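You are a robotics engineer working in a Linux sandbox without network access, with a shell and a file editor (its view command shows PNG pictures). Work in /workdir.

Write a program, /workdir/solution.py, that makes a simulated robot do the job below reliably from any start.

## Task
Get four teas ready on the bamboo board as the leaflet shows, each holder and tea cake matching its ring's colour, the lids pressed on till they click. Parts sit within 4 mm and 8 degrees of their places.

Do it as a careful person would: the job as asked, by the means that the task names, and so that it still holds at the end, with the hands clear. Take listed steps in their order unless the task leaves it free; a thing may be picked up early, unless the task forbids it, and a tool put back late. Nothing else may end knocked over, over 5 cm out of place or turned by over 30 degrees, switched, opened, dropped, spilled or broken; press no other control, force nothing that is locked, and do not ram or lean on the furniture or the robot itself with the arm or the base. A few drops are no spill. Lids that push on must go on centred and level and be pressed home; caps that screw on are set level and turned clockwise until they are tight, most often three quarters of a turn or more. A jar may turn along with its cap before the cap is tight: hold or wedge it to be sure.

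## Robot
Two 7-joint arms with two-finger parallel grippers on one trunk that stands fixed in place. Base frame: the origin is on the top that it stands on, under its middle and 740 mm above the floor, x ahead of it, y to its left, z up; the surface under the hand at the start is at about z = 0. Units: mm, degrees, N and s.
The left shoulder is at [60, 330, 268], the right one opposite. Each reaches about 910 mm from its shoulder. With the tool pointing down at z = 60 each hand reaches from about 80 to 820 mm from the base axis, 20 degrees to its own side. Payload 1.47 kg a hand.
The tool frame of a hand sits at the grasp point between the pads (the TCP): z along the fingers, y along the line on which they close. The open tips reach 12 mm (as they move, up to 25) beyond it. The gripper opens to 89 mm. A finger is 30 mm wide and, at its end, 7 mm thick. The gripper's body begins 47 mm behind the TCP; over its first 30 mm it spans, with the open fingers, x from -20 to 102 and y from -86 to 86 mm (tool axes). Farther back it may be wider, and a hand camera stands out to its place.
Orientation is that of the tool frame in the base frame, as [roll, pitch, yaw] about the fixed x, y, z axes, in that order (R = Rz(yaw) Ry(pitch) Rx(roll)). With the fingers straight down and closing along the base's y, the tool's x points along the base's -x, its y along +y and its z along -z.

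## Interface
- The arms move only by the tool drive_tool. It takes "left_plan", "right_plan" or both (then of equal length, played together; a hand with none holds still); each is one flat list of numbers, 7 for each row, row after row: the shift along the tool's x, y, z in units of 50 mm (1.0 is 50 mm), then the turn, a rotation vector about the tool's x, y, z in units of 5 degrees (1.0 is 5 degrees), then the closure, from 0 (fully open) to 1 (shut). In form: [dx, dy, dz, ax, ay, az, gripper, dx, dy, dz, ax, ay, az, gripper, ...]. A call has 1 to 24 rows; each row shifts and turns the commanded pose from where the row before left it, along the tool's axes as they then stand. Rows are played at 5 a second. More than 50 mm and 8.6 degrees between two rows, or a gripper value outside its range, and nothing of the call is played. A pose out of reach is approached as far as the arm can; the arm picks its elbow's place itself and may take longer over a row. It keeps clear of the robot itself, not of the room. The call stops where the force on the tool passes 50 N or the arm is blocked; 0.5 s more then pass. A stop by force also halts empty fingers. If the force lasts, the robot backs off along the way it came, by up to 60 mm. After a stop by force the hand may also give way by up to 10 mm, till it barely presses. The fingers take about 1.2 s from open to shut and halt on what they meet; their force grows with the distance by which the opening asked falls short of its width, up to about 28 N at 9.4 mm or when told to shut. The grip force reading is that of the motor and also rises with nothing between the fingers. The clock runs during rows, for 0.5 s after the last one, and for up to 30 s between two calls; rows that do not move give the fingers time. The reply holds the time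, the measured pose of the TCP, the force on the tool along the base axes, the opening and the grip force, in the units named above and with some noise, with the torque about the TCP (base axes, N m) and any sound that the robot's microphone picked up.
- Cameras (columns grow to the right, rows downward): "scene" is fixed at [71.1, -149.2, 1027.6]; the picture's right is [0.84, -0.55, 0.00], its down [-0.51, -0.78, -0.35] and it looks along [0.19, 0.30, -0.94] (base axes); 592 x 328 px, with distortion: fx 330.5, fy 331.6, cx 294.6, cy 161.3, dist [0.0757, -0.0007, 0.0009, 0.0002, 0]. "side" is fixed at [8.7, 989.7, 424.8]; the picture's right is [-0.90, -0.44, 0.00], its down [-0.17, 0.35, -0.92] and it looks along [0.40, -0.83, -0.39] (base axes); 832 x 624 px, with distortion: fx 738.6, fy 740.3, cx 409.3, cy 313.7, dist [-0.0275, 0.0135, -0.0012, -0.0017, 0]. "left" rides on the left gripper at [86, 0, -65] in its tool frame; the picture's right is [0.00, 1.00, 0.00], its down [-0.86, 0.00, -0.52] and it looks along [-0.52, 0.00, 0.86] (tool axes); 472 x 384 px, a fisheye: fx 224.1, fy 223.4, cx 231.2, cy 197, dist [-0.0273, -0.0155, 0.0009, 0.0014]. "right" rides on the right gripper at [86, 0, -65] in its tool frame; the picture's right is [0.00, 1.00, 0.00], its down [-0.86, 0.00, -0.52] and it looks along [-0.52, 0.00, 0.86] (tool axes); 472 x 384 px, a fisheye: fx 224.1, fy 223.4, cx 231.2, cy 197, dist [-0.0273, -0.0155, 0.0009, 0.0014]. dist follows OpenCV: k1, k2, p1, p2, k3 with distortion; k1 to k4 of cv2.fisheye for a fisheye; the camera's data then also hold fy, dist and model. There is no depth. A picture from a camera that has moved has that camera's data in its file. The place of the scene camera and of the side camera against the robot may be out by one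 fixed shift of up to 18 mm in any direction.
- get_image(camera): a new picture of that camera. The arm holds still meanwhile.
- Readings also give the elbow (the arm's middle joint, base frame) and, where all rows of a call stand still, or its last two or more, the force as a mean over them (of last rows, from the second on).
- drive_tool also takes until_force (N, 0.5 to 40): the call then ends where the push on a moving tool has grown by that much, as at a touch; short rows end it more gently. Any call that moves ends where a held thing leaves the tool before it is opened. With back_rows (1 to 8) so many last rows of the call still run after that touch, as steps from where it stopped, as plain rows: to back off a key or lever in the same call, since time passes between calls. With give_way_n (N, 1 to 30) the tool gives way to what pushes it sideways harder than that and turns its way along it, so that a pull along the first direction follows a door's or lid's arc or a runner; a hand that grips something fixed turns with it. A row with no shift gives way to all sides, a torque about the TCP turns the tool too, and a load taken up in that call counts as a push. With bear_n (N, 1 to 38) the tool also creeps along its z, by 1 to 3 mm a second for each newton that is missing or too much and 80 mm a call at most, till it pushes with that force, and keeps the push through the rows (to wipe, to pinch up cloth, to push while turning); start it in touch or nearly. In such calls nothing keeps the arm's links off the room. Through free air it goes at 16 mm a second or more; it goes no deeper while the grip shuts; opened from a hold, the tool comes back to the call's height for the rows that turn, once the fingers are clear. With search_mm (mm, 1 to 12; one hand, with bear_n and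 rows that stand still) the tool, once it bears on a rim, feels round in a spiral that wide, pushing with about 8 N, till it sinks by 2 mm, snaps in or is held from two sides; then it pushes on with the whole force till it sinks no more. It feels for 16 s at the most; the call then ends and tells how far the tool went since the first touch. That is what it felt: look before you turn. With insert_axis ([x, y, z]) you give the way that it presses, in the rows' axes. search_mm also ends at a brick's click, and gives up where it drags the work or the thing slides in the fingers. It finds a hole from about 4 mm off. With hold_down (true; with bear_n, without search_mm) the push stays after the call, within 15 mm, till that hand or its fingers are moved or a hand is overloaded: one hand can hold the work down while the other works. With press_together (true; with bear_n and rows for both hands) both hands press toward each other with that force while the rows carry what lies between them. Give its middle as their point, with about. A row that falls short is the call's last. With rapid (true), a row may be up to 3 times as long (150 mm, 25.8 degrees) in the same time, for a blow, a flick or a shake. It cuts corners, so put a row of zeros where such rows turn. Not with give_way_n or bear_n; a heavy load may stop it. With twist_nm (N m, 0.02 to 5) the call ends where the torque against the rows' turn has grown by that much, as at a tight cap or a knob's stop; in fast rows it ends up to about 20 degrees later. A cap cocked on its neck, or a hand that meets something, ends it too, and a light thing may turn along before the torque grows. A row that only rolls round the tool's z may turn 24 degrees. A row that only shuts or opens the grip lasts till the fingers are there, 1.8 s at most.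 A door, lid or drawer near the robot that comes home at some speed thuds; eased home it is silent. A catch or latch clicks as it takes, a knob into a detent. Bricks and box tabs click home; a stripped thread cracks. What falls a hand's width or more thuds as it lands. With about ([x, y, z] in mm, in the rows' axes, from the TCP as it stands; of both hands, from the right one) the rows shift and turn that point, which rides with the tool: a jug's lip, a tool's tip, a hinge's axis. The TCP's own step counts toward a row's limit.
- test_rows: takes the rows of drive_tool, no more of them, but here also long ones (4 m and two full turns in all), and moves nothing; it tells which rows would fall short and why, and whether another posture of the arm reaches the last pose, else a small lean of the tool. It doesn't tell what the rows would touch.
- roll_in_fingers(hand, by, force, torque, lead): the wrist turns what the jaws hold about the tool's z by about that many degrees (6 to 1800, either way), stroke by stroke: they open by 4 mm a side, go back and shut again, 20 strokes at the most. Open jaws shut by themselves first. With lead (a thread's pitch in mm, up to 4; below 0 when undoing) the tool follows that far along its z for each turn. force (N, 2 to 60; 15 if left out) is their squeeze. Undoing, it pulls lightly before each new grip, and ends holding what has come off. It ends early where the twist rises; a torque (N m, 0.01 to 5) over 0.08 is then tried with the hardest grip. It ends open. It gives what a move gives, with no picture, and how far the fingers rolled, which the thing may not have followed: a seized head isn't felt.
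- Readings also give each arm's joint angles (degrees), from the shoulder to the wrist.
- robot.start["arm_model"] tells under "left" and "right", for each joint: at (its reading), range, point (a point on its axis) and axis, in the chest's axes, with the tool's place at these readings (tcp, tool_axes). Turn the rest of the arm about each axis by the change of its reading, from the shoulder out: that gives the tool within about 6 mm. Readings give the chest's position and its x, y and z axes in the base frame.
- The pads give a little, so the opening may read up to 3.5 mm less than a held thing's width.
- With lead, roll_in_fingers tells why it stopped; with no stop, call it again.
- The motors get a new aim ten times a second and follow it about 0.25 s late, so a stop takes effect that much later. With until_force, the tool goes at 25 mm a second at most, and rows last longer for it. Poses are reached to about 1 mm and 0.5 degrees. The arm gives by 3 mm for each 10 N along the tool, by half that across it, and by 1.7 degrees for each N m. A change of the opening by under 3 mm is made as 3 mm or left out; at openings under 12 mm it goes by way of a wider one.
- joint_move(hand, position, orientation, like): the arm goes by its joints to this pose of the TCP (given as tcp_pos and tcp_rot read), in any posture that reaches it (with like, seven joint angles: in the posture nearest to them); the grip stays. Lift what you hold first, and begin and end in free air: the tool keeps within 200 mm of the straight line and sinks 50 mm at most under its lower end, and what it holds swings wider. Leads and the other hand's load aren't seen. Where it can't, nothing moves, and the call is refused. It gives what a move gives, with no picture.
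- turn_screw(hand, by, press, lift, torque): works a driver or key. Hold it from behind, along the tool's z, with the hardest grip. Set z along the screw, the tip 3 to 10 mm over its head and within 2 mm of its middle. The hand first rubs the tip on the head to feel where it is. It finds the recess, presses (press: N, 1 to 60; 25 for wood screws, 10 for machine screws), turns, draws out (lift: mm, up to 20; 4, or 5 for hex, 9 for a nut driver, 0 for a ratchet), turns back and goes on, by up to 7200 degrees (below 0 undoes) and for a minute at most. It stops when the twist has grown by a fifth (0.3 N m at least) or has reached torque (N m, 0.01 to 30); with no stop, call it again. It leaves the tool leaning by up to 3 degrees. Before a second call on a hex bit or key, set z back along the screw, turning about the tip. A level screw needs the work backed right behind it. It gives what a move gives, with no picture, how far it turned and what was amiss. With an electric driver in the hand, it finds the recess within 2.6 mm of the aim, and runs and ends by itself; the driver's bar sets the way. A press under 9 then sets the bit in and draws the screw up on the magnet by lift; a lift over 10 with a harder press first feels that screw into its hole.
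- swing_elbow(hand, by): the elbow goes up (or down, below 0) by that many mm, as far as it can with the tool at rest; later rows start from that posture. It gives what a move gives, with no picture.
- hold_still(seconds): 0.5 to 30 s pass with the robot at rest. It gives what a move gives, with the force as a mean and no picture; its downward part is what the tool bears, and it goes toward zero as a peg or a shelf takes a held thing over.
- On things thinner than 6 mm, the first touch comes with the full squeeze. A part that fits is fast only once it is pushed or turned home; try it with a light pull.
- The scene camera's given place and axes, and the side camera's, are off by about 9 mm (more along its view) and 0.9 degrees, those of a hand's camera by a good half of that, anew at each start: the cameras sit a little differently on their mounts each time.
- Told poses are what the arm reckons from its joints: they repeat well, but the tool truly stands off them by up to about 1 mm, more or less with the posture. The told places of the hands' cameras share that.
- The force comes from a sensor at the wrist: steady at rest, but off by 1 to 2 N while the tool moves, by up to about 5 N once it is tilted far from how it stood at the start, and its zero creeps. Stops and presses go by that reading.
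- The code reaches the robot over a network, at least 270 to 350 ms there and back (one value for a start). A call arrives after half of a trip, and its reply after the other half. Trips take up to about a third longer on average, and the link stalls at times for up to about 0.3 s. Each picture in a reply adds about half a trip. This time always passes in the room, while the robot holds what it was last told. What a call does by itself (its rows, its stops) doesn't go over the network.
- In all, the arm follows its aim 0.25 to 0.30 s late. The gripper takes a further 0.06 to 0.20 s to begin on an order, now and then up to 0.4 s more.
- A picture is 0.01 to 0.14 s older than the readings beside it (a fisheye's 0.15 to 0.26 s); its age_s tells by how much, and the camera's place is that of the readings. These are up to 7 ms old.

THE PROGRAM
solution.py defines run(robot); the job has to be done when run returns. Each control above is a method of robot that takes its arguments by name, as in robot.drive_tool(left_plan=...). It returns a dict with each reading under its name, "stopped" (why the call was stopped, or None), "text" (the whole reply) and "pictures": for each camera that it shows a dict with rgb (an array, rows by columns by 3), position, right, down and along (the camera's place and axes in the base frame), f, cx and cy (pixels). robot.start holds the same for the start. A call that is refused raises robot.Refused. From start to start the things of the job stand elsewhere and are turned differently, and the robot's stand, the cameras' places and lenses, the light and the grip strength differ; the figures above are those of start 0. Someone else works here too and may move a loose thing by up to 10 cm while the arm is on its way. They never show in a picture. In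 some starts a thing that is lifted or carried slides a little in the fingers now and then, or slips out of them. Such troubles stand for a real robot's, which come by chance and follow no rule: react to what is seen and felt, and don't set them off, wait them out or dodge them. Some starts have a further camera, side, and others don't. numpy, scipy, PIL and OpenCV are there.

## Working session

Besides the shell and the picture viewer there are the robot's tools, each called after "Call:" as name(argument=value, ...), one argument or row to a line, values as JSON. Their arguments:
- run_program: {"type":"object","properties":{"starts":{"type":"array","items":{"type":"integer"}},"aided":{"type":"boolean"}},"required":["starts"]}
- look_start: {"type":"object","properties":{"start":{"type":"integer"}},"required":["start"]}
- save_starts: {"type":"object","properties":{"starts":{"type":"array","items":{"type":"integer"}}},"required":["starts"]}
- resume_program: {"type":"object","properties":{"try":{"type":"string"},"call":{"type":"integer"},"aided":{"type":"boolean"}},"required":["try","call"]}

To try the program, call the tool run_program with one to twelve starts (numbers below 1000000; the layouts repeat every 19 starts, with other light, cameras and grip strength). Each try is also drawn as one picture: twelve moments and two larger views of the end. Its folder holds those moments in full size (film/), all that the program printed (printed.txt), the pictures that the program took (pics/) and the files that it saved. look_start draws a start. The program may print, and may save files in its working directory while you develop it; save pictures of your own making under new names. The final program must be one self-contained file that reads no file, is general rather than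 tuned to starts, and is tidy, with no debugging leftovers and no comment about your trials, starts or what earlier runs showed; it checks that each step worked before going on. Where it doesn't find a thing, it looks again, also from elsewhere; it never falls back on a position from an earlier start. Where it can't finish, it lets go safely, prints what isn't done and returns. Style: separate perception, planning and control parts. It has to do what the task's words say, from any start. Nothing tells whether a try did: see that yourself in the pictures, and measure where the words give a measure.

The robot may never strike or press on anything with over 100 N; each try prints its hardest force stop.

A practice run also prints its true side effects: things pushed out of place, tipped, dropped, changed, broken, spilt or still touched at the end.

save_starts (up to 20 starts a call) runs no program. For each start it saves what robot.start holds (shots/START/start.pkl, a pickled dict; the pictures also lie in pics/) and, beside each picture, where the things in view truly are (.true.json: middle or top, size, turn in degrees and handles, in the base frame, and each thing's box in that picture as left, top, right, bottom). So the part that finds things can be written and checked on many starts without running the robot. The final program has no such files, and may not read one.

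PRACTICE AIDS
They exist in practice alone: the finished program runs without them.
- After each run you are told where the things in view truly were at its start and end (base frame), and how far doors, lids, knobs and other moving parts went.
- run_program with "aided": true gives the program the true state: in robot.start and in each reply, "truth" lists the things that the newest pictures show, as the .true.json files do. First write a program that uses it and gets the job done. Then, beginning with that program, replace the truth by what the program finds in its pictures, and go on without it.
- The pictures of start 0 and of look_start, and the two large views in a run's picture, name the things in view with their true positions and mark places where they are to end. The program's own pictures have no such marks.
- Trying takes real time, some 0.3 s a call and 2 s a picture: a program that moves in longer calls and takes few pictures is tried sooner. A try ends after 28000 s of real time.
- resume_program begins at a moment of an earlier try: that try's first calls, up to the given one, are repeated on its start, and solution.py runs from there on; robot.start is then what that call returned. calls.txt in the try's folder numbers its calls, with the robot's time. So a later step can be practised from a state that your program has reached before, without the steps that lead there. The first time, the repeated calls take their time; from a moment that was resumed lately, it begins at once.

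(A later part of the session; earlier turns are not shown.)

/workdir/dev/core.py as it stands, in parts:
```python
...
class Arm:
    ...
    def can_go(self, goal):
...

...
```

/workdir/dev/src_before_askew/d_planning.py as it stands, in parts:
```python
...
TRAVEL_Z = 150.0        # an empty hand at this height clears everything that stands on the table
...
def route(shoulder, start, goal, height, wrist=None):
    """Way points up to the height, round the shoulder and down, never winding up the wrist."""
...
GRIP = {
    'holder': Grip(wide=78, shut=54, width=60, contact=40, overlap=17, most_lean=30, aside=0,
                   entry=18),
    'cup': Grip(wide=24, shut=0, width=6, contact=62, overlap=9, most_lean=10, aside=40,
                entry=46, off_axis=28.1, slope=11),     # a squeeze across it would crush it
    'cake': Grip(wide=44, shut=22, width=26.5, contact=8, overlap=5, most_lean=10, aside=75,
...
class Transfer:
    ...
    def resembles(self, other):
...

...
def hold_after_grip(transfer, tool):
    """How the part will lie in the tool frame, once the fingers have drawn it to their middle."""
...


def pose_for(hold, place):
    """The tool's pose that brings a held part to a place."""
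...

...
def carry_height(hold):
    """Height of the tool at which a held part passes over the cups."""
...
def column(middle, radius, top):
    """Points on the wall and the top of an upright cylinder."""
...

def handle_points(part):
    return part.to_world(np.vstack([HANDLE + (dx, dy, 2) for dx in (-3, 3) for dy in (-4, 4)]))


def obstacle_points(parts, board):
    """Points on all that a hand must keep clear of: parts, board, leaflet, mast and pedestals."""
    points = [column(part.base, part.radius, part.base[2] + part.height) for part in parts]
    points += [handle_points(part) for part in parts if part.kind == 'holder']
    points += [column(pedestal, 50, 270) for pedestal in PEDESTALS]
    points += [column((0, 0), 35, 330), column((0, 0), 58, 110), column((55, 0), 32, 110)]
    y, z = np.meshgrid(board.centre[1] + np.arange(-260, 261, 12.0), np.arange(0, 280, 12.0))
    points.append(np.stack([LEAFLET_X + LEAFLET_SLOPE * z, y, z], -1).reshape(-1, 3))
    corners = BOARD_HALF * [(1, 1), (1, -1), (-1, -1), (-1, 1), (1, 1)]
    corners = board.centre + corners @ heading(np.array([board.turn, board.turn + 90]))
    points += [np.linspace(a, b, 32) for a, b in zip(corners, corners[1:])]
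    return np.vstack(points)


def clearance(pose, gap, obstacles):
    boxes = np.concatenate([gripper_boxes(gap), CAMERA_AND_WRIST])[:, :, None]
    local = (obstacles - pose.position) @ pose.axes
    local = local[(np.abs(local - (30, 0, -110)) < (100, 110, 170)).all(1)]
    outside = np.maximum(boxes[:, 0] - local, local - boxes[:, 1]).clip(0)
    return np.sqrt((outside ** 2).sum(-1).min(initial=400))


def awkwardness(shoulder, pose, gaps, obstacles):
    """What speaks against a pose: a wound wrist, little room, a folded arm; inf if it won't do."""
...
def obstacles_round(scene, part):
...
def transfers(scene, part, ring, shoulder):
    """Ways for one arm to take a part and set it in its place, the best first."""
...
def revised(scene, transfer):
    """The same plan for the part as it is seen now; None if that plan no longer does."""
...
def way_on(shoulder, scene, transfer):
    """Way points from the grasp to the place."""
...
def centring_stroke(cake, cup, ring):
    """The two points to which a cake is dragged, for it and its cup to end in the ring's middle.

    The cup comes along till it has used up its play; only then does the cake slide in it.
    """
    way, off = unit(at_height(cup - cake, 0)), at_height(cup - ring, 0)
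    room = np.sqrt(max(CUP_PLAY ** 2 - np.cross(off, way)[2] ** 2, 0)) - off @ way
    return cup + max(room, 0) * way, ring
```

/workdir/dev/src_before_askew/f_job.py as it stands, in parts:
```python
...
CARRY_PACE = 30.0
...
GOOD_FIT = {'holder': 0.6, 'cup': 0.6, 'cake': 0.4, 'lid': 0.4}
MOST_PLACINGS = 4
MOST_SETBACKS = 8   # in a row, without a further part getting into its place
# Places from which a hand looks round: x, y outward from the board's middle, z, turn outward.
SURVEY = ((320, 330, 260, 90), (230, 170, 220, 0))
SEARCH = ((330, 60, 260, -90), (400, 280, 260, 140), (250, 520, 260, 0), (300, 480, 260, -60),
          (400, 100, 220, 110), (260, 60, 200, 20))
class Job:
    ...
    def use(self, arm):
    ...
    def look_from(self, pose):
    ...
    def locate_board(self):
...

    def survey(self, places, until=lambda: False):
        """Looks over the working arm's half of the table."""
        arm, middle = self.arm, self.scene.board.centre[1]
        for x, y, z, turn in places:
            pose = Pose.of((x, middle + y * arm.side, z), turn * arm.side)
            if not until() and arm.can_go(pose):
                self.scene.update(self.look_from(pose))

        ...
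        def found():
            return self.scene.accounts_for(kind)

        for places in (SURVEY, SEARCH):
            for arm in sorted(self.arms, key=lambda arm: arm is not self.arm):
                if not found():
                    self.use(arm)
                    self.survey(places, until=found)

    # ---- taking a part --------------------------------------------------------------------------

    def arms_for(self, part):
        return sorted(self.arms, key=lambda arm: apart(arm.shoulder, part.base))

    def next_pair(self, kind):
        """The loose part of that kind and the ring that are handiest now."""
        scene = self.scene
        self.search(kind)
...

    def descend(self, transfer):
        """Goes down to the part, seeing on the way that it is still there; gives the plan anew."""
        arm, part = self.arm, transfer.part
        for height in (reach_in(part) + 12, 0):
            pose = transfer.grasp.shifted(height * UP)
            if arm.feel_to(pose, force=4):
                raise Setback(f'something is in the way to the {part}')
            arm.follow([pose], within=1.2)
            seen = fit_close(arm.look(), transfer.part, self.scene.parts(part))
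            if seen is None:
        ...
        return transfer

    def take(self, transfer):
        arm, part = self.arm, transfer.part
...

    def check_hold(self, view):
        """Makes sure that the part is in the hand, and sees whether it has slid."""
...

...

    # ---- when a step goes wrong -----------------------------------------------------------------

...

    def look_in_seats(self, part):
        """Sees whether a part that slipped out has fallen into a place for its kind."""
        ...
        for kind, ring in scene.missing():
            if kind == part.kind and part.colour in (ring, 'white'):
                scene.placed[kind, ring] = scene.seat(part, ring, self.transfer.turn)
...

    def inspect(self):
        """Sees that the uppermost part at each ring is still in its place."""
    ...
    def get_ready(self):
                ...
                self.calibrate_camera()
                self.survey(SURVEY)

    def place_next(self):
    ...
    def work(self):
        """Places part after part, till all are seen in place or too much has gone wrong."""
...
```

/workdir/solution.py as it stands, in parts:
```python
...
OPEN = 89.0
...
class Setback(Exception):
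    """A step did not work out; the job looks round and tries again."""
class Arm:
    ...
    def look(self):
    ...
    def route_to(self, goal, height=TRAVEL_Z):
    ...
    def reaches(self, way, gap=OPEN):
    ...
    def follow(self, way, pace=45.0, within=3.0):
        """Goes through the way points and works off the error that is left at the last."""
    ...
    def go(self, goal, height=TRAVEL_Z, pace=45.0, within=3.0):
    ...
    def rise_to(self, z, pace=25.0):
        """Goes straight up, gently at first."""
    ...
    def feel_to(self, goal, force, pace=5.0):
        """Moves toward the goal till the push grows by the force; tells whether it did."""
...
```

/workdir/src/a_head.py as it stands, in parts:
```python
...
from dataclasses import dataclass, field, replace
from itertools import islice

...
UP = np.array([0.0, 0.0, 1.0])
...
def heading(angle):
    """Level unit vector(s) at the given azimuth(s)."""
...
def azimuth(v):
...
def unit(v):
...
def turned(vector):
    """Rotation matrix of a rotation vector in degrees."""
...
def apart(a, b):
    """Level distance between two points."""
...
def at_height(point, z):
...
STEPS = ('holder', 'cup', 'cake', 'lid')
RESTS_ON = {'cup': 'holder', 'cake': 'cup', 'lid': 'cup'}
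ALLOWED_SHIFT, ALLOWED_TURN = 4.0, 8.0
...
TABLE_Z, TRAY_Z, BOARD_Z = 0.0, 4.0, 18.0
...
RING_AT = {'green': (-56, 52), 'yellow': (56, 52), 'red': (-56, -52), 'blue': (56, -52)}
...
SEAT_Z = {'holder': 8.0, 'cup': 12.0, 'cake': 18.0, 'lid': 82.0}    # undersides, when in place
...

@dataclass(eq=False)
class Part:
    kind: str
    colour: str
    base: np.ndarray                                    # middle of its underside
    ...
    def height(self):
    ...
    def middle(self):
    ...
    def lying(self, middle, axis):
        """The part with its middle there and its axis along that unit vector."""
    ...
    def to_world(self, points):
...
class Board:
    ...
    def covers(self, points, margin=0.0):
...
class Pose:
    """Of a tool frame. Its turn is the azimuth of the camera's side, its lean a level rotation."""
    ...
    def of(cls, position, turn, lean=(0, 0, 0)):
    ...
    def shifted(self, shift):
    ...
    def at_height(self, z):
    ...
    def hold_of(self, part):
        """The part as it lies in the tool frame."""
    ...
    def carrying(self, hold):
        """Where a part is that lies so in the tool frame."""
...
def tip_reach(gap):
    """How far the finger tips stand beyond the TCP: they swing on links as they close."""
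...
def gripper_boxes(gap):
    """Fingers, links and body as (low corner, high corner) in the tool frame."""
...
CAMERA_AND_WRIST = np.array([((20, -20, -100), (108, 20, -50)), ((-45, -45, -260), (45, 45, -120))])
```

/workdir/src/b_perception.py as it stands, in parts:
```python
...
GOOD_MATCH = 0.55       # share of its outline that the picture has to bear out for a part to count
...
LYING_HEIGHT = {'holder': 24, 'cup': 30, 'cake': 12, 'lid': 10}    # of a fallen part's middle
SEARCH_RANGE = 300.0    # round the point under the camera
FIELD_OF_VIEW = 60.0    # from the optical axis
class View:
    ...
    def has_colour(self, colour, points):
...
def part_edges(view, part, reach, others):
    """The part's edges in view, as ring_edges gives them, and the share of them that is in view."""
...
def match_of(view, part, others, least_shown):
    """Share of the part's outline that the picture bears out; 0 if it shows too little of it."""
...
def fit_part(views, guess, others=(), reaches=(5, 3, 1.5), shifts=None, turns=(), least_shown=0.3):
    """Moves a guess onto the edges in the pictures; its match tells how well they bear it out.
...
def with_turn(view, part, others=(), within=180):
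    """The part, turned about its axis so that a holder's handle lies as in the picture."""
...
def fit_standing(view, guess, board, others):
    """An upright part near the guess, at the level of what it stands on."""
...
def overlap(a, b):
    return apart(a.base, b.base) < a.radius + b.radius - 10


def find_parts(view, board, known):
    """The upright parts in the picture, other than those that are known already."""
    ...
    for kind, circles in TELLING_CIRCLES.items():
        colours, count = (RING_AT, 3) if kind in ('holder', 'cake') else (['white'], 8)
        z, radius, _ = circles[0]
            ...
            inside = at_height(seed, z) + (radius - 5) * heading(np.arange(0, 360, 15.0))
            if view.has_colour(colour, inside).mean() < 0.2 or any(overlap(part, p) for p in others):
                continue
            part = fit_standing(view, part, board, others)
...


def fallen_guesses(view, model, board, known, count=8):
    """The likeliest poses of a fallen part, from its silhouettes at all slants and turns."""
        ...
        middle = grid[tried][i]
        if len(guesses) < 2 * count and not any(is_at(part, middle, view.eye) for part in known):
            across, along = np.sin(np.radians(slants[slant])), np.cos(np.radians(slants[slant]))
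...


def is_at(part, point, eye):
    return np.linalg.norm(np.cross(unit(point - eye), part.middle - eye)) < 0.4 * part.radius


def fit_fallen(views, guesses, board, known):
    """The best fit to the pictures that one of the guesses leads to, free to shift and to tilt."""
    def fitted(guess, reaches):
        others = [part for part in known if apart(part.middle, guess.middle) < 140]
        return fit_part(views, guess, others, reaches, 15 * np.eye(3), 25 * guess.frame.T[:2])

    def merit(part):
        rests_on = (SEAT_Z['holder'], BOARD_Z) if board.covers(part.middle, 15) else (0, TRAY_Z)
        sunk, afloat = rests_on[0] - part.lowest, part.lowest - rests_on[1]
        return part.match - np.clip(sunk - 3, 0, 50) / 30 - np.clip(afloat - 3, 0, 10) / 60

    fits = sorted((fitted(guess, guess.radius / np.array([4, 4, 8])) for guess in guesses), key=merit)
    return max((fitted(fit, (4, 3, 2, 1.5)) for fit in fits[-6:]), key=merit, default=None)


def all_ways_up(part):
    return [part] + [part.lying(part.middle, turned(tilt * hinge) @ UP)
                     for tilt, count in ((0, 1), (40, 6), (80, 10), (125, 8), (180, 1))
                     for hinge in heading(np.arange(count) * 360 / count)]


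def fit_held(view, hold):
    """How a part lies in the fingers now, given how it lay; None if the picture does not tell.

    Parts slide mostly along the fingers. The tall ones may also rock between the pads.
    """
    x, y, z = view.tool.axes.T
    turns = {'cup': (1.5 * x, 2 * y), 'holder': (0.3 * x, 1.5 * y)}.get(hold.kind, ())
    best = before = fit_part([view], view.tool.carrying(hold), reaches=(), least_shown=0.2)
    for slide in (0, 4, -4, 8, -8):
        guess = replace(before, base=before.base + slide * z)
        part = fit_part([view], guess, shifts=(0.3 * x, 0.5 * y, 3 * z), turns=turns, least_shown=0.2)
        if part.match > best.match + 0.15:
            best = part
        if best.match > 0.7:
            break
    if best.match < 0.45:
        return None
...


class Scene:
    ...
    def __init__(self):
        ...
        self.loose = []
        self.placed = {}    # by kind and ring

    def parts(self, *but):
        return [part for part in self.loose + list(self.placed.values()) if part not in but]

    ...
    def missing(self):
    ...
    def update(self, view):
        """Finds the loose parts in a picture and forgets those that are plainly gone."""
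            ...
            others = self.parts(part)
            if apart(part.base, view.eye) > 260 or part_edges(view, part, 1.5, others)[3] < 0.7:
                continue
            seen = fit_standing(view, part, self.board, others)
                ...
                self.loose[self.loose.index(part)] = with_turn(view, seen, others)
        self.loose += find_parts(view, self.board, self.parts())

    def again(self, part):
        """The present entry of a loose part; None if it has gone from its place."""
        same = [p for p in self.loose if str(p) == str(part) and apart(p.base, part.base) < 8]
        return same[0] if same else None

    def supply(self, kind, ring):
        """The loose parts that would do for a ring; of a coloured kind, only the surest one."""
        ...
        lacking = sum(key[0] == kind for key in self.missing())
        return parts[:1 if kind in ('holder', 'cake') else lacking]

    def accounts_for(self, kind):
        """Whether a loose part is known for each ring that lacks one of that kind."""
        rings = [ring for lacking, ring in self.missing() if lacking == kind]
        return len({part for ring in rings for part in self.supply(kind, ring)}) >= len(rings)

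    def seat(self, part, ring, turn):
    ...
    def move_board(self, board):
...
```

View /workdir/runs/027_start101/film.png

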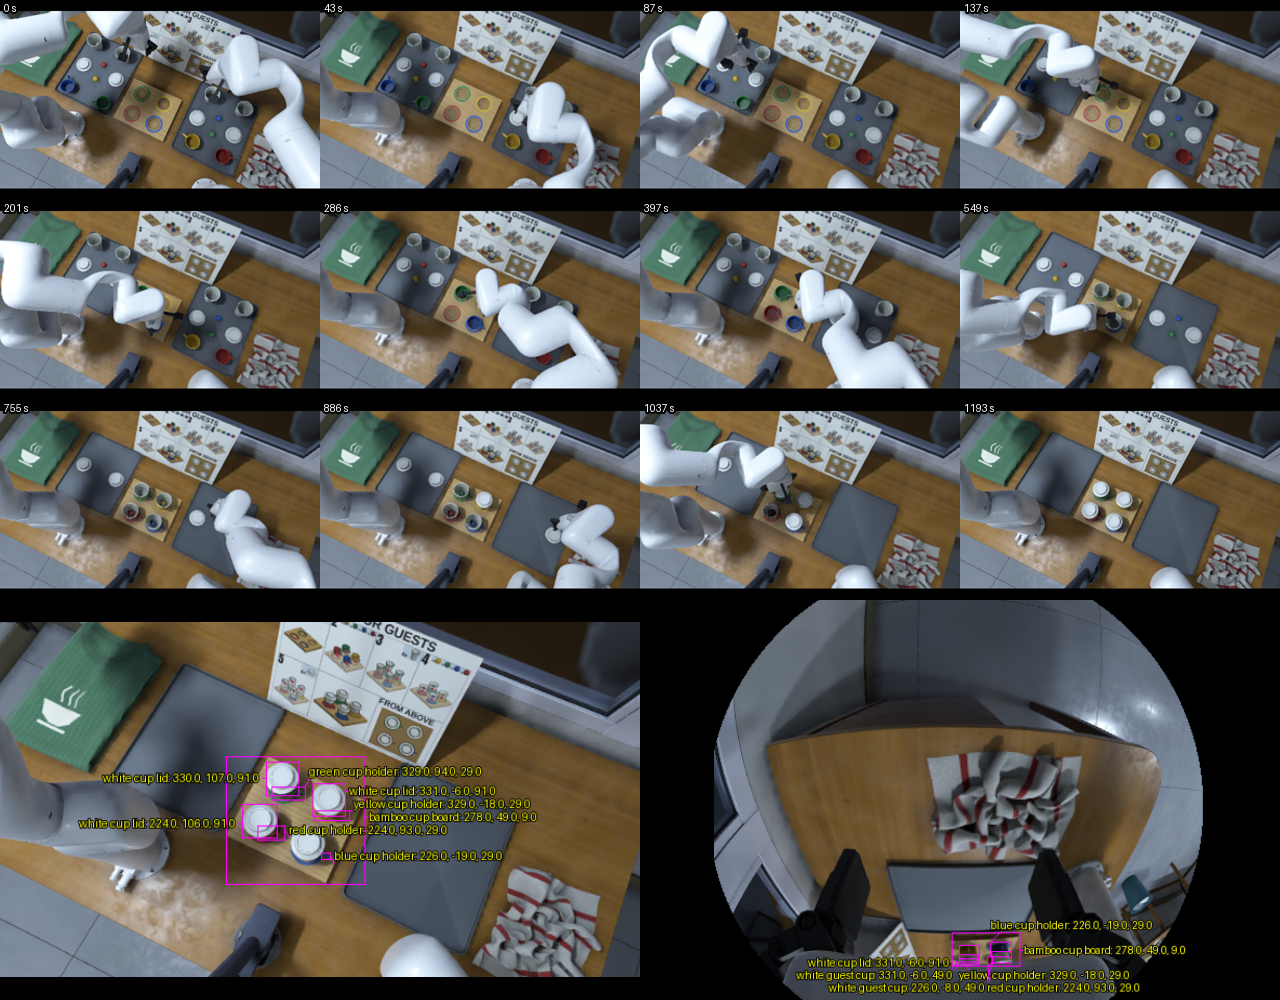

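```bash
cd /workdir && grep -H -i "setback" runs/0{1[5-9],2[0-5],27}*/printed.txt | cut -c1-220
```

```text
runs/015_start2/printed.txt:    raise Setback(f'the {self.name} arm stopped: {stopped}')
runs/015_start2/printed.txt:<run_path>.Setback: the right arm stopped: stopped in row 7 (right hand): the held thing left the tool; the commanded pose is now the measured one
runs/016_start2/printed.txt:Setback: the yellow holder is not where it was.
runs/016_start2/printed.txt:Setback: the yellow holder is not where it was.
runs/016_start2/printed.txt:Setback: the left arm stopped: stopped in row 2 (left hand): the held thing left the tool; the commanded pose is now the measured one.
runs/016_start2/printed.txt:Setback: the left arm stopped: stopped in row 2 (left hand): the held thing left the tool; the commanded pose is now the measured one.
runs/016_start3/printed.txt:Setback: the right arm stopped: stopped in row 11 (right hand): the held thing left the tool; the commanded pose is now the measured one.
runs/016_start3/printed.txt:Setback: a cup is not to be seen.
runs/016_start3/printed.txt:Setback: a cup is not to be seen.
runs/016_start3/printed.txt:Setback: a cup is not to be seen.
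runs/016_start3/printed.txt:Setback: a cup is not to be seen.
runs/016_start3/printed.txt:Setback: a cup is not to be seen.
runs/016_start3/printed.txt:Setback: a cup is not to be seen.
runs/016_start3/printed.txt:Setback: a cup is not to be seen.
runs/016_start3/printed.txt:Setback: a cup is not to be seen.
runs/016_start3/printed.txt:Setback: a cup is not to be seen.
runs/016_start5/printed.txt:Setback: the left arm fell short.
runs/016_start5/printed.txt:Setback: the cake does not leave the fingers.
runs/016_start5/printed.txt:Setback: the place for the red cake is not where it was.
runs/016_start5/printed.txt:Setback: the place for the red cake is not where it was.
runs/016_start5/printed.txt:Setback: the cup at the green ring is not in place.
runs/016_start5/printed.txt:Setback: a cup is not to be seen.
runs/016_start5/printed.txt:Setback: a cup is not to be seen.
runs/016_start5/printed.txt:Setback: a cup is not to be seen.
runs/016_start5/printed.txt:Setback: a cup is not to be seen.
runs/016_start5/printed.txt:Setback: a cup is not to be seen.
runs/018_start24/printed.txt:    raise Setback(f'the {self.name} arm fell short')
runs/018_start24/printed.txt:<run_path>.Setback: the left arm fell short
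runs/018_start24/printed.txt:    log('setback',e); arm.aim=arm.pose; arm.grip(arm.gap_asked); arm.rise_to(150)
runs/018_start24/printed.txt:    raise Setback(f'the {self.name} arm fell short')
runs/018_start24/printed.txt:<run_path>.Setback: the left arm fell short
runs/019_start20/printed.txt:Setback: the blue holder does not go in.
runs/019_start20/printed.txt:Setback: the blue holder does not go in.
runs/019_start20/printed.txt:Setback: the blue holder does not go in.
runs/019_start20/printed.txt:Setback: the blue holder is not where it was.
runs/019_start23/printed.txt:Setback: the red holder is not where it was.
runs/019_start5/printed.txt:Setback: the white cup is not where it was.
runs/025_start28/printed.txt:Setback: no hand can take the blue holder.
runs/025_start28/printed.txt:Setback: the yellow holder is not where it was.
runs/025_start30/printed.txt:Setback: the left arm stopped: stopped in row 18 (left hand): the held thing left the tool; the commanded pose is now the measured one.
runs/025_start30/printed.txt:Setback: something is in the way of the red holder.
runs/025_start30/printed.txt:Setback: something is in the way of the red holder.
runs/025_start30/printed.txt:Setback: something is in the way of the red holder.
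runs/025_start33/printed.txt:Setback: the green holder is not where it was.
runs/025_start34/printed.txt:Setback: the lid does not click.
runs/025_start34/printed.txt:Setback: the lid does not click.
runs/025_start34/printed.txt:Setback: the lid does not click.
runs/025_start34/printed.txt:Setback: the lid does not click.
runs/025_start38/printed.txt:Setback: the right arm fell short.
runs/025_start38/printed.txt:Setback: the white lid does not go in.
runs/025_start39/printed.txt:Setback: the green cake is not where it was.
runs/027_start101/printed.txt:Setback: the green cake is not where it was.
runs/027_start106/printed.txt:Setback: the white cup is not where it was.
```

```bash
cd /workdir && (time python3 dev/t30.py holder) 2>&1 | cut -c1-200
```

```text
start0/v017_ green holder [263. 318.  25.] tilt 0
     seeds [8, 19, 102, 132, 102, 150, 153] | [ 7.  6. 41.] tilt 169 m 0.63
     seeds [28, 47, 19, 130, 114, 29, 19, 124] | [ 2. 25. 10.] tilt 61 m 0.54
     JOINT [ 7. 10.  2.] tilt 3 (0) m 0.74 low 4 4s
start0/v023_ blue holder [214. 186.  29.] tilt 0
     seeds [26, 18, 17, 22, 111, 25, 98, 127] | [-21.  10.  38.] tilt 146 m 0.20
     seeds [20, 11, 111, 96, 116, 98, 73, 70] | [-3. 13. 15.] tilt 126 m 0.33
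     JOINT [-7. 10. -0.] tilt 5 (0) m 0.83 low 6 4s
start0/v029_ yellow holder [235. -61.  25.] tilt 0
     seeds [12, 150, 136, 126, 191, 186, 40] | [ 3. -1. 38.] tilt 160 m 0.96
     seeds [12, 137, 265, 42, 186, 146, 124, 166] | [10. -6. 37.] tilt 162 m 1.00
     JOINT [ 4. -9.  2.] tilt 3 (0) m 0.77 low 4 4s
multiprocessing.pool.RemoteTraceback: 
"""
Traceback (most recent call last):
  File "/workdir/dev/t30.py", line 19, in one
    T=tparts(D[-1]['truth']); oth=[p for p in T if np.linalg.norm(np.array(p.t['centre'])-centre)>1.5]
             ~^^^^
IndexError: list index out of range
"""

The above exception was the direct cause of the following exception:

Traceback (most recent call last):
  File "/workdir/dev/t30.py", line 33, in <module>
    for r in p.imap(one,[c for c in cases() if c[1] in sys.argv[1:]]): print(r,flush=True)
             ~~~~~~^^^^^^^^^^^^^^^^^^^^^^^^^^^^^^^^^^^^^^^^^^^^^^^^^^
IndexError: list index out of range

real	0m8.599s
user	0m16.076s
sys	0m0.336s
```

```bash
cd /workdir && sed -i 's/if c\[1\] in sys.argv\[1:\]\]/if c[1] in sys.argv[1:] and c[0]]/' dev/t30.py && (time python3 dev/t30.py holder cake lid) 2>&1 | grep -v '^     seeds' | cut -c1-200 | paste - - 
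```

```text
start0/v017_ green holder [263. 318.  25.] tilt 0	     JOINT [ 7. 10.  2.] tilt 3 (0) m 0.74 low 4 4s
start0/v023_ blue holder [214. 186.  29.] tilt 0	     JOINT [-7. 10. -0.] tilt 5 (0) m 0.83 low 6 3s
start0/v029_ yellow holder [235. -61.  25.] tilt 0	     JOINT [ 4. -9.  2.] tilt 3 (0) m 0.77 low 4 4s
start0/v063_ red cake [302. 388.  16.] tilt 127	     JOINT [-138. -269.   29.] tilt 132 (127) m 0.68 low 34 5s
start0/v069_ yellow cake [272. 283.  14.] tilt 90	     JOINT [ 2. -0.  7.] tilt 46 (90) m 0.87 low 5 6s
start0/v075_ blue cake [287. -32.  15.] tilt 127	     JOINT [-1.  3. -1.] tilt 139 (127) m 0.82 low 3 5s
start0/v083_ white lid [423. -66.  13.] tilt 180	     JOINT [-0.  2. -1.] tilt 178 (180) m 0.98 low 2 5s
start0/v089_ white lid [423. -66.  13.] tilt 180	     JOINT [-1.  2. -1.] tilt 179 (180) m 1.00 low 2 4s
start2/v017_ blue holder [140.  46.  22.] tilt 82	     JOINT [ 3. 10.  6.] tilt 82 (82) m 0.93 low -1 3s
start2/v027_ green holder [294. 230.  30.] tilt 15	     JOINT [-11.  -6.   2.] tilt 16 (15) m 0.94 low 4 4s
start2/v033_ yellow holder [348. -29.  29.] tilt 0	     JOINT [ 1. 12.  3.] tilt 5 (0) m 0.92 low 9 4s
start3/v017_ green holder [322. 118.  42.] tilt 36	     JOINT [-3. 10. -9.] tilt 37 (36) m 0.94 low 2 4s
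start3/v023_ blue holder [239. 237.  25.] tilt 0	     JOINT [-10.  -8.   2.] tilt 1 (0) m 0.92 low 5 4s
start3/v032_ yellow holder [323. -86.  39.] tilt 0	     JOINT [ 8. 12.  2.] tilt 3 (0) m 0.92 low 18 4s
start4/v017_ green holder [271. 297.  25.] tilt 0	     JOINT [-72. 306.  -0.] tilt 156 (0) m 0.54 low -7 4s
start4/v024_ blue holder [235. 196.  39.] tilt 0	     JOINT [-10.   5.   1.] tilt 7 (0) m 0.80 low 16 4s
start4/v030_ yellow holder [ 250. -120.   25.] tilt 0	     JOINT [  4. -11.   2.] tilt 1 (0) m 0.94 low 5 4s
start4/v036_ red holder [233. 137.  35.] tilt 15	     JOINT [ 8. 11.  2.] tilt 16 (15) m 0.82 low 10 3s
start4/v066_ red cake [311. 262.  15.] tilt 170	     JOINT [ 1. -3.  5.] tilt 33 (170) m 0.89 low 6 6s
	real	0m43.042s
user	1m17.751s	sys	0m1.137s
```

```bash
cd /workdir && for r in 025_start30 016_start3; do echo == $r; grep -n -B6 -A8 "left the tool" runs/$r/log.txt | cut -c1-200 | head -40; done
```

```text
== 025_start30
92-      drive left 3  [199.4, 481.4, 48.3] F [0.6, -0.3, 3.2] gap 59.6 16.1 t 174.9  
93-      drive left 5  [199.0, 481.0, 62.0] F [0.1, -0.2, 0.0] gap 59.6 15.6 t 176.7  
94-      drive left 7  [199.3, 481.1, 149.2] F [0.2, -0.1, -0.2] gap 59.6 15.7 t 179.0  
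95-      pic 23 [199.3, 481.1, 149.2] [ 1.  -0.4 -0.6]
96-    hold [ 0.1  0.  43.7] blue holder [199.5 481.1 105.5] turn 1 tilt 0.1 match 0.82 err [-0.5 -0.7  0.5] tilt 0 dturn -0.0
97-carry t=179.0
98:      drive left 20  [242.0, 33.2, 151.9] F [0.0, -0.1, 0.7] gap 53.6 0.1 t 183.8 stopped in row 18 (left hand): the held thing left the tool; the commanded pose is now the measured one 
99-      SLID blue cup holder [-64.4 -30.1  89.9] tilt 0 at [250.0, 91.0, 39.0] t 183.8
100:   SETBACK in carry the left arm stopped: stopped in row 18 (left hand): the held thing left the tool; the commanded pose is now the measured one
101-recover t=183.8
102-      drive left 3  [242.0, 33.4, 151.8] F [0.0, -0.1, 0.4] gap 53.6 0.0 t 185.2  
103-      pic 24 [242.0, 33.4, 151.8] [ 1.2 -0.5 -0.6]
104-  look_in_seats blue holder t=185.2
105-    seen_in_place holder blue t=185.2
106-      drive left 4  [242.1, 33.4, 149.6] F [0.0, -0.1, 0.3] gap 53.6 0.0 t 189.6  
107-      pic 25 [242.1, 33.4, 149.6] [ 0.7 -0.5 -0.6]
108-    board True [294.9  90.1  18. ] -90.0
== 016_start3
206-      drive right 3  [453.1, -235.8, 77.6] F [0.0, 0.1, 2.4] gap 56.3 4.2 t 356.2  
207-      drive right 5  [452.7, -235.8, 92.0] F [0.0, 0.3, -0.3] gap 56.3 3.9 t 358.1  
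208-      drive right 7  [452.4, -236.0, 173.3] F [0.1, 0.0, -0.1] gap 56.1 4.2 t 360.4  
209-      pic 44 [452.4, -236.0, 173.3] [-0.8 -0.4 -0.3]
210-    hold [ 0.4  0.  72.7] white cup [ 452.8 -236.2  100.6] turn 40 tilt 0.1 match 0.92 err [ 0.8 -0.1  1.5] tilt 0
211-carry t=360.4
212:      drive right 11  [315.9, -91.1, 172.4] F [-0.1, 0.1, -0.1] gap 54.3 0.1 t 364.7 stopped in row 11 (right hand): the held thing left the tool; the commanded pose is now the measured one 
213-      SLID white guest cup [-48.4  30.6  92.5] tilt 85 at [299.0, -145.0, 43.0] t 364.7
214:   SETBACK in carry the right arm stopped: stopped in row 11 (right hand): the held thing left the tool; the commanded pose is now the measured one
215-recover t=364.7
216-      drive right 3  [315.9, -91.1, 172.4] F [-0.1, 0.2, -0.1] gap 54.3 0.0 t 366.3  
217-      SLID white guest cup [ 2.5 38.8  3.1] tilt 87 at [326.0, -173.0, 40.0] t 366.3
218-      pic 45 [315.9, -91.1, 172.4] [-0.5 -0.5 -0.3]
219-  look_in_seats white cup t=366.3
220-    seen_in_place cup green t=366.3
221-      pic 46 [316.5, 21.1, 150.4] [-0.5 -0.5  0. ]
222-    board True [296.   -9.4  18. ] -89.8
```

```bash
cd /workdir && cp -r src dev/src_run027 && python3 - <<'EOF'
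import re
def sub(f, a, b, n=1):
    s=open(f).read(); assert s.count(a)>=1, (f,a); assert n!=1 or s.count(a)==1, ('dup',f,a); open(f,'w').write(s.replace(a,b))
P='src/b_perception.py'
sub(P,'''def fallen_guesses(view, model, board, known, count=8):''','''def in_line(eye, point, part):
    """Whether the point is seen where the part is."""
    return np.linalg.norm(np.cross(unit(point - eye), part.middle - eye)) < 0.4 * part.radius


def fallen_guesses(view, model, board, known, count=8):''')
sub(P,'''        if len(guesses) < 2 * count and not any(is_at(part, middle, view.eye) for part in known):''',
'''        if len(guesses) < 2 * count and not any(in_line(view.eye, middle, p) for p in known):''')
s=open(P).read()
a=s.index('def is_at('); b=s.index('def fit_held(')
s=s[:a]+'''def fit_fallen(views, guesses, board, known):
    """The best fit that one of the guesses leads to; only several views tell a part's height."""
    shifts = 15 * np.eye(3)[:2 + (len(views) > 1)]

    def fitted(guess, reaches):
        others = [part for part in known if apart(part.middle, guess.middle) < 140]
        return fit_part(views, guess, others, reaches, shifts, 25 * guess.frame.T[:2])

    def merit(part):
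        rests_on = (SEAT_Z['holder'], BOARD_Z) if board.covers(part.middle, 15) else (0, TRAY_Z)
        sunk, afloat = rests_on[0] - part.lowest, part.lowest - rests_on[1]
        return part.match - np.clip(sunk - 3, 0, 50) / 30 - np.clip(afloat - 3, 0, 10) / 60

    fits = [fitted(guess, guess.radius / np.array([4, 4, 8])) for guess in guesses]
    fits = [fitted(fit, (4, 3, 2, 1.5)) for fit in sorted(fits, key=merit)[-6:]]
    return max(fits, key=merit, default=None)


def how_it_lies(views, part, board, known):
    """A part that may lie any way up, from views all round; None if they do not bear it out."""
    guesses = [guess for view in views for guess in fallen_guesses(view, part, board, known)
               if apart(guess.middle, part.middle) < 50]
    part = fit_fallen(views, [part, *guesses], board, known)
    guesses = [part.lying(part.middle, turned(tilt * hinge) @ UP)
               for tilt, count in ((0, 1), (40, 6), (80, 10), (125, 8), (180, 1))
               for hinge in heading(np.arange(count) * 360 / count)]
    part = fit_fallen(views, [part, *guesses], board, known)
    if part.match < GOOD_MATCH:
        return None
    view = max(views, key=lambda view: match_of(view, part, known, 0.3))
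    if part.tilt < MOST_TILT:
        part = fit_standing(view, replace(part, frame=np.eye(3), fallen=False), board, known)
    turns = [with_turn(view, part, known) for view in (view, *views)]
    return max(turns, key=lambda part: part.handle_seen)


'''+s[b:]
open(P,'w').write(s)
sub(P,'''SEARCH_RANGE = 300.0''','''MOST_TILT = 10.0        # of a part that counts as standing
SEARCH_RANGE = 300.0''')
sub(P,'''        self.placed = {}    # by kind and ring
''','''        self.placed = {}    # by kind and ring
        self.vacated = []   # places off the board from which parts were taken
        self.upset = False  # whether parts may have fallen
''')
sub(P,'''            if apart(part.base, view.eye) > 260 or part_edges(view, part, 1.5, others)[3] < 0.7:
                continue''','''            if (part.fallen or apart(part.base, view.eye) > 260
                    or part_edges(view, part, 1.5, others)[3] < 0.7):
                continue''')
sub(P,'''        self.loose += find_parts(view, self.board, self.parts())
''','''        self.loose += [replace(part, fallen=self.upset)
                       for part in find_parts(view, self.board, self.parts())]

    def look_for_fallen(self, view, kind, false_leads):
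        """Notes what looks most like a fallen part, for each part of a kind that is not found."""
        for colour in self.unfound(kind):
            model = Part(kind, colour, np.zeros(3), fallen=True)
            guesses = fallen_guesses(view, model, self.board, self.parts() + false_leads)
            part = fit_fallen([view], guesses, self.board, self.parts())
            if part and part.match > 0.4:
                self.loose.append(part)

    def fallen(self):
        return [part for part in self.loose if part.fallen]

    def pick(self, part):
        self.loose.remove(part)
        if not part.fallen and not self.board.covers(part.base):
            self.vacated.append(part.base)
''')
sub(P,'''    def accounts_for(self, kind):
        """Whether a loose part is known for each ring that lacks one of that kind."""
        rings = [ring for lacking, ring in self.missing() if lacking == kind]
        return len({part for ring in rings for part in self.supply(kind, ring)}) >= len(rings)
''','''    def unfound(self, kind):
        """The colours in which fewer loose parts of a kind are known than the rings lack."""
        wanted = Counter(ring if kind in COLOURED else 'white'
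                         for lacking, ring in self.missing() if lacking == kind)
        return list(wanted - Counter(part.colour for part in self.loose if part.kind == kind))
''')
sub(P,"return parts[:1 if kind in ('holder', 'cake') else lacking]","return parts[:1 if kind in COLOURED else lacking]")
sub(P,"(RING_AT, 3) if kind in ('holder', 'cake') else","(RING_AT, 3) if kind in COLOURED else")
sub(P,'''            if view.has_colour(colour, inside).mean() < 0.2 or any(overlap(part, p) for p in others):
                continue''','''            if (view.has_colour(colour, inside).mean() < 0.2
                    or any(overlap(part, other) for other in others)):
                continue''')
sub(P,'''    turns = {'cup': (1.5 * x, 2 * y), 'holder': (0.3 * x, 1.5 * y)}.get(hold.kind, ())
''','''    shifts = (0.3 * x, 0.5 * y, 3 * z)
    turns = {'cup': (1.5 * x, 2 * y), 'holder': (0.3 * x, 1.5 * y)}.get(hold.kind, ())
''')
sub(P,"shifts=(0.3 * x, 0.5 * y, 3 * z), turns=turns","shifts=shifts, turns=turns")
sub(P,"return apart(a.base, b.base) < a.radius + b.radius - 10","return apart(a.middle, b.middle) < a.radius + b.radius - 10")
sub('src/a_head.py',"RESTS_ON = ","COLOURED = ('holder', 'cake')       # cups and lids are white\nRESTS_ON = ")

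D='src/d_planning.py'
sub(D,'''

@dataclass
class Transfer:''','''# A fallen part is taken at any slant, near a corner of the pads.
RIGHTING_GRIP = {
    'holder': replace(GRIP['holder'], shut=52, contact=28, overlap=8, most_lean=180),
    'cup': replace(GRIP['cup'], contact=66, overlap=6, most_lean=50, off_axis=28.5),
    'cake': replace(GRIP['cake'], overlap=4, most_lean=180),
    'lid': replace(GRIP['lid'], wide=88, shut=66, width=72, contact=3, overlap=5, most_lean=180),
}


def grip_of(part):
    return (RIGHTING_GRIP if part.fallen else GRIP)[part.kind]


@dataclass
class Transfer:''')
sub(D,'''table

''','''table
TURNING_Z = 210.0       # and at this height, a hand that leans far over with a part in it
MOST_SLANT = 60.0       # of the hand

''')
sub(D,'''def handle_points(part):''','''def column_round(part):
    tilt = np.radians(part.tilt)
    across, along = np.sin(tilt), abs(np.cos(tilt))
    return column(part.middle, part.radius + across * part.height / 2,
                  part.middle[2] + along * part.height / 2 + across * part.radius)


def handle_points(part):''')
sub(D,"points = [column(part.base, part.radius, part.base[2] + part.height) for part in parts]","points = [column_round(part) for part in parts]")
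sub(D,'''def clearance(pose, gap, obstacles):
    boxes = np.concatenate([gripper_boxes(gap), CAMERA_AND_WRIST])[:, :, None]
''','''def hand_boxes(gap):
    return np.concatenate([gripper_boxes(gap), CAMERA_AND_WRIST])


def height_over_ground(pose, gap, board):
    """Of the hand's lowest corner, over the board or else over the level of the trays."""
    corners = np.array([corner for box in hand_boxes(gap) for corner in product(*box.T)])
    corners = pose.position + corners @ pose.axes.T
    return np.min(corners[:, 2] - np.where(board.covers(corners, 5), BOARD_Z, TRAY_Z))


def clearance(pose, gap, obstacles):
    boxes = hand_boxes(gap)[:, :, None]
''')
sub('src/a_head.py','from itertools import islice','from itertools import islice, product')
sub(D,'''    return cup + max(room, 0) * way, ring
''','''    return cup + max(room, 0) * way, ring


# ---- fallen parts -------------------------------------------------------------------------------

def viewpoints(scene, part, shoulder):
    """Poses over a part, as low as there is room for, that show it from different sides."""
    obstacles = obstacle_points([part, *scene.parts()], scene.board)
    for wrist in (0, 115, -115, 60, -60, 150, -150):
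        turn = azimuth(part.middle - shoulder) + wrist
        poses = [Pose.of(part.middle + rise * UP, turn) for rise in (50, 80, 110, 150)]
        yield from islice((pose for pose in poses if clearance(pose, 89, obstacles) > 18), 1)


def backed_off(pose):
    return pose.shifted(-45 * pose.axes[:, 2])


def slanted_grasps(part):
    """Grasps from all sides from which the hand can come, closing across the part's wall."""
    grip = RIGHTING_GRIP[part.kind]
    inward = -part.frame[:, 2] if grip.off_axis else -UP
    for turn, roll, pitch in product(range(0, 360, 10), {grip.slope, -grip.slope},
                                     range(-grip.most_lean, grip.most_lean + 1, 10)):
        axes = part.frame @ Pose.of(UP, turn, (roll, 0, 0)).axes @ turned((0, pitch, 0))
        if -axes[2, 2] > np.cos(np.radians(MOST_SLANT + 2)):
            to_wall = grip.off_axis * np.sign(roll) * heading(turn - 90)
            on_pad = (12 * inward @ axes[:, 0], 0, tip_reach(grip.width) - grip.overlap)
            yield Pose(part.to_world(grip.contact * UP + to_wall) - axes @ on_pad, axes)


def upright_release(hold, board):
    """The hand's lean that sets a held part most gently on its feet, and what speaks against it.

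    Where the hand cannot lean far enough, the part is left to tip the rest of the way.
    """
    lean = pose_for(hold, replace(hold, frame=np.eye(3))).lean
    options = []
    for slant in np.arange(30, MOST_SLANT + 1, 5):
        pose = Pose.of((0, 1000, 0), 0, unit(lean) * min(slant, np.linalg.norm(lean)))
        part = pose.carrying(hold)
        drop = max(part.lowest + 1 - height_over_ground(pose, grip_of(hold).wide, board), 0)
        pose = pose.shifted(drop * UP - at_height(part.middle, part.lowest))
        options.append(((part.tilt / 25) ** 2 + drop / 8 + np.linalg.norm(pose.lean) / 60, pose))
    return min(options, key=lambda option: option[0])


def rightings(scene, part, shoulder):
    """Ways for one arm to take a part and stand it on a vacated place, as (grasp, release)."""
    grip, others = grip_of(part), scene.parts(part)
    at_source, elsewhere = obstacles_round(scene, part), obstacle_points(others, scene.board)
    spots = [spot for spot in scene.vacated
             if all(apart(spot, p.middle) > part.radius + p.radius + 25 for p in others)]
    options = []
    for grasp in slanted_grasps(part):
        if height_over_ground(grasp, grip.wide, scene.board) > 1:
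            cost = max(awkwardness(shoulder, pose, (grip.wide, grip.width), at_source)
                       for pose in (grasp, backed_off(grasp)))
            if np.isfinite(cost):
                trouble, release = upright_release(grasp.hold_of(part), scene.board)
                options.append((cost + trouble, grasp, release))
    for _, grasp, release in sorted(options, key=lambda option: option[0]):
        releases = [Pose(spot + spin @ release.position, spin @ release.axes) for spot in spots
                    for spin in turned(np.arange(0, 360, 30)[:, None] * UP)]
        costs = [awkwardness(shoulder, pose, [grip.wide], elsewhere)
                 + apart(pose.position, grasp.position) / 500 for pose in releases]
        for i in np.argsort(costs)[:3]:
            if np.isfinite(costs[i]):
                yield grasp, releases[i]
''')

J='src/f_job.py'
s=open(J).read()
a=s.index('    def survey('); b=s.index('    # ---- taking a part')
s=s[:a]+'''    def survey(self, arm, place):
        """Looks over the table from a place on an arm's side; gives the view, if it gets there."""
        x, y, z, turn = place
        self.use(arm)
        pose = Pose.of((x, self.scene.board.centre[1] + y * arm.side, z), turn * arm.side)
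        if not arm.can_go(pose):
            return None
        view = self.look_from(pose)
        self.scene.update(view)
        return view

    def search(self, kind):
        """Looks round with both hands till all the loose parts of a kind are found and stand."""
        scene = self.scene
        arms = sorted(self.arms, key=lambda arm: arm is not self.arm)
        false_leads = self.attend_to_fallen()
        for arm, place in [(arm, place) for places in (SURVEY, SEARCH)
                           for arm in arms for place in places]:
            if not scene.unfound(kind):
                return
            view = self.survey(arm, place)
            false_leads += self.attend_to_fallen()
            if view and scene.upset:
                scene.look_for_fallen(view, kind, false_leads)
                false_leads += self.attend_to_fallen()
        scene.upset |= bool(scene.unfound(kind))

'''+s[b:]
open(J,'w').write(s)
sub(J,"                self.survey(SURVEY)\n","                for place in SURVEY:\n                    self.survey(arm, place)\n")
EOF
grep -n "accounts_for" src/*.py
```

```text
src/f_job.py:333:        if lost and not scene.accounts_for(lost.kind):
```

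```bash
cd /workdir && python3 - <<'EOF'
def sub(f, a, b, n=1):
    s=open(f).read(); assert s.count(a)>=1, (f,a); assert n!=1 or s.count(a)==1, ('dup',f,a); open(f,'w').write(s.replace(a,b))
P='src/b_perception.py'; J='src/f_job.py'; D='src/d_planning.py'
sub(P,"def look_for_fallen(self, view, kind, false_leads):","def look_for_fallen(self, view, kind):")
sub(P,"self.parts() + false_leads)","self.parts() + self.false_leads)")
sub(P,'''        self.upset = False  # whether parts may have fallen
''','''        self.upset = False  # whether parts may have fallen
        self.false_leads = []   # what seemed to be a fallen part and was none
''')
sub(P,'''        same = [p for p in self.loose if str(p) == str(part) and apart(p.base, part.base) < 8]
''','''        same = [p for p in self.loose
                if str(p) == str(part) and apart(p.base, part.base) < 8 and not p.fallen]
''')
s=open(J).read()
a=s.index('    def survey('); b=s.index('    def descend(')
s=s[:a]+'''    def survey(self, arm, place):
        """Looks over the table from a place on an arm's side; gives the view, if it gets there."""
        x, y, z, turn = place
        self.use(arm)
        pose = Pose.of((x, self.scene.board.centre[1] + y * arm.side, z), turn * arm.side)
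        if not arm.can_go(pose):
            return None
        view = self.look_from(pose)
        self.scene.update(view)
        return view

    def search(self, kind):
        """Looks round with both hands till all the loose parts of a kind are found, and stand."""
        scene = self.scene
        arms = sorted(self.arms, key=lambda arm: arm is not self.arm)
        scene.false_leads = []
        self.attend_to_fallen()
        for places, arm in product((SURVEY, SEARCH), arms):
            for place in places:
                view = scene.unfound(kind) and self.survey(arm, place)
                if view and scene.upset:
                    self.follow_up(view, kind)
        scene.upset |= bool(scene.unfound(kind))

    # ---- taking a part --------------------------------------------------------------------------

    def arms_for(self, part):
        return sorted(self.arms, key=lambda arm: apart(arm.shoulder, part.base))

    def pairs(self, kind):
        """The loose parts of a kind with the rings that they would do for, the handiest first."""
        scene = self.scene

        def effort(pair):
            part, ring = pair
            return (not scene.board.covers(part.base), self.arms_for(part)[0] is not self.arm,
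                    apart(part.base, scene.board.ring(ring)))

        return sorted(((part, ring) for ring in RING_AT if (kind, ring) not in scene.placed
                       for part in scene.supply(kind, ring)), key=effort)

    def plans(self, part, ring):
        """The plans that an arm can carry out; that arm is then the one at work."""
        for arm in self.arms_for(part):
            refused = [old for old in self.given_up if overlap(old.part, part)]
            for transfer in transfers(self.scene, part, ring, arm.shoulder):
                if not any(transfer.resembles(other) for other in refused):
                    self.use(arm)
                    way = arm.route_to(transfer.grasp) + way_on(arm.shoulder, self.scene, transfer)
                    if arm.reaches(way, GRIP[part.kind].wide):
                        yield transfer
                    refused.append(transfer)

    def approach(self, kind):
        """Brings a hand over a part that it has just seen there, and gives the plan for it."""
        for _ in range(6):
            self.search(kind)
            pairs = self.pairs(kind)
            if not pairs:
                raise Setback(f'a {kind} is not to be seen')
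            transfer = next((plan for pair in pairs for plan in self.plans(*pair)), None)
            if transfer is None:
                self.stand_elsewhere(pairs[0][0])
                continue
            self.arm.gap_asked = GRIP[kind].wide
            self.scene.update(self.look_from(transfer.grasp.at_height(TRAVEL_Z)))
            transfer = revised(self.scene, transfer)
            if transfer:
                return transfer
        raise Setback(f'the {kind} does not stay where it was seen')

'''+s[b:]
a=s.index('    def take('); b=s.index('    def check_hold(')
s=s[:a]+'''    def close_on(self, transfer, hold):
        self.arm.grip(grip_of(hold).shut)
        if not self.arm.holds:
            raise Setback(f'the fingers missed the {hold}')
        self.transfer, self.hold = transfer, hold

    def take(self, transfer):
        arm, part = self.arm, transfer.part
        transfer = self.descend(transfer)
        self.close_on(transfer, hold_after_grip(transfer, arm.pose))
        self.scene.pick(part)
        arm.rise_to(carry_height(self.hold))
        self.check_hold(arm.look())

'''+s[b:]
a=s.index('    # ---- when a step goes wrong'); b=s.index('    def look_in_seats(')
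s=s[:a]+'''    # ---- fallen parts ---------------------------------------------------------------------------

    def follow_up(self, view, kind):
        """Goes after what the view shows that may be a fallen part of that kind."""
        self.attend_to_fallen()
        self.scene.look_for_fallen(view, kind)
        self.attend_to_fallen()

    def attend_to_fallen(self):
        """Sees how each part lies that may have fallen, and stands it up if it has."""
        for _ in range(MOST_EXAMINATIONS):
            if not self.scene.fallen():
                return
            part = self.examine(self.scene.fallen()[0])
            if part and part.fallen:
                self.stand_elsewhere(part)
        raise Setback('a fallen part does not come to stand')

    def examine(self, part):
        scene = self.scene
        self.use(self.arms_for(part)[0])
        self.arm.gap_asked = OPEN
        poses = filter(self.arm.can_go, viewpoints(scene, part, self.arm.shoulder))
        views = [self.look_from(pose) for pose in islice(poses, 3)]
        scene.loose.remove(part)
        seen = len(views) > 1 and how_it_lies(views, part, scene.board, scene.parts())
        if seen:
            scene.loose.append(seen)
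        else:
            scene.false_leads.append(part)
        return seen

    def plan_righting(self, part):
        for arm in self.arms_for(part):
            for grasp, release in islice(rightings(self.scene, part, arm.shoulder), 90):
                self.use(arm)
                way = [*arm.route_to(backed_off(grasp), TURNING_Z), grasp,
                       *route(arm.shoulder, grasp, release, TURNING_Z), backed_off(release)]
                if arm.reaches(way, grip_of(part).wide):
                    return grasp, release
        raise Setback(f'no hand can take the {part}')

    def stand_elsewhere(self, part):
        """Takes a part that has fallen or stands awkwardly, and stands it where there is room."""
        part.fallen = True
        grasp, release = self.plan_righting(part)
        arm = self.arm
        arm.gap_asked = grip_of(part).wide
        arm.go(backed_off(grasp), TURNING_Z, within=1.2)
        if arm.feel_to(grasp, force=5):
            raise Setback(f'something is in the way to the {part}')
        self.close_on(Transfer(part, None, grasp, 0), grasp.hold_of(part))
        self.scene.pick(part)
        arm.rise_to(TURNING_Z)
        self.put_down(release)

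    def put_down(self, goal):
        """Sets the part down elsewhere than in its seat, and draws the fingers back."""
        arm, part = self.arm, goal.carrying(self.hold)
        arm.go(goal.shifted(30 * UP), TURNING_Z, CARRY_PACE)
        arm.feel_to(goal.shifted(-UP), force=3, pace=3)
        arm.grip(grip_of(part).wide)
        self.hold = None
        self.scene.loose.append(part)
        arm.follow([backed_off(arm.aim)], pace=8)
        arm.rise_to(TURNING_Z)

    # ---- when a step goes wrong -----------------------------------------------------------------

    def put_back(self):
        self.given_up.append(self.transfer)
        self.put_down(pose_for(self.hold, self.transfer.part))

    def recover(self, setbacks):
        """Gets the hand clear and the knowledge of the table up to date."""
        arm, scene = self.arm, self.scene
        arm.aim = arm.pose
        arm.grip(arm.gap_asked)
        lost = None if arm.holds else self.hold
        if lost:
            self.hold, scene.upset = None, True
        if arm.holds and not self.hold:
            arm.grip(min(arm.gap + 16, OPEN))
        arm.rise_to(TURNING_Z, pace=15)
        if scene.board is None:
            return
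        if self.hold is None:
            view = arm.look()
            scene.update(view)
            if lost:
                self.look_in_seats(lost)
                self.follow_up(view, lost.kind)
        if setbacks > 1:
            scene.move_board(self.locate_board())
        if self.hold and (setbacks > 2 or self.hold.fallen):
            self.put_back()
            self.inspect()

'''+s[b:]
open(J,'w').write(s)
sub(J,"            if kind == part.kind and part.colour in (ring, 'white'):","            if kind == part.kind and {ring, 'white'} & set(scene.unfound(kind)):")
sub(J,"MOST_PLACINGS = 4\n","MOST_PLACINGS = 4\nMOST_EXAMINATIONS = 8\n")
EOF
python3 dev/build.py && python3 -m pyflakes solution.py; awk 'length>100{print FILENAME": "FNR}' src/*.py; wc -l solution.py
```

```text
1934 solution.py
python3.13: No module named pyflakes
```

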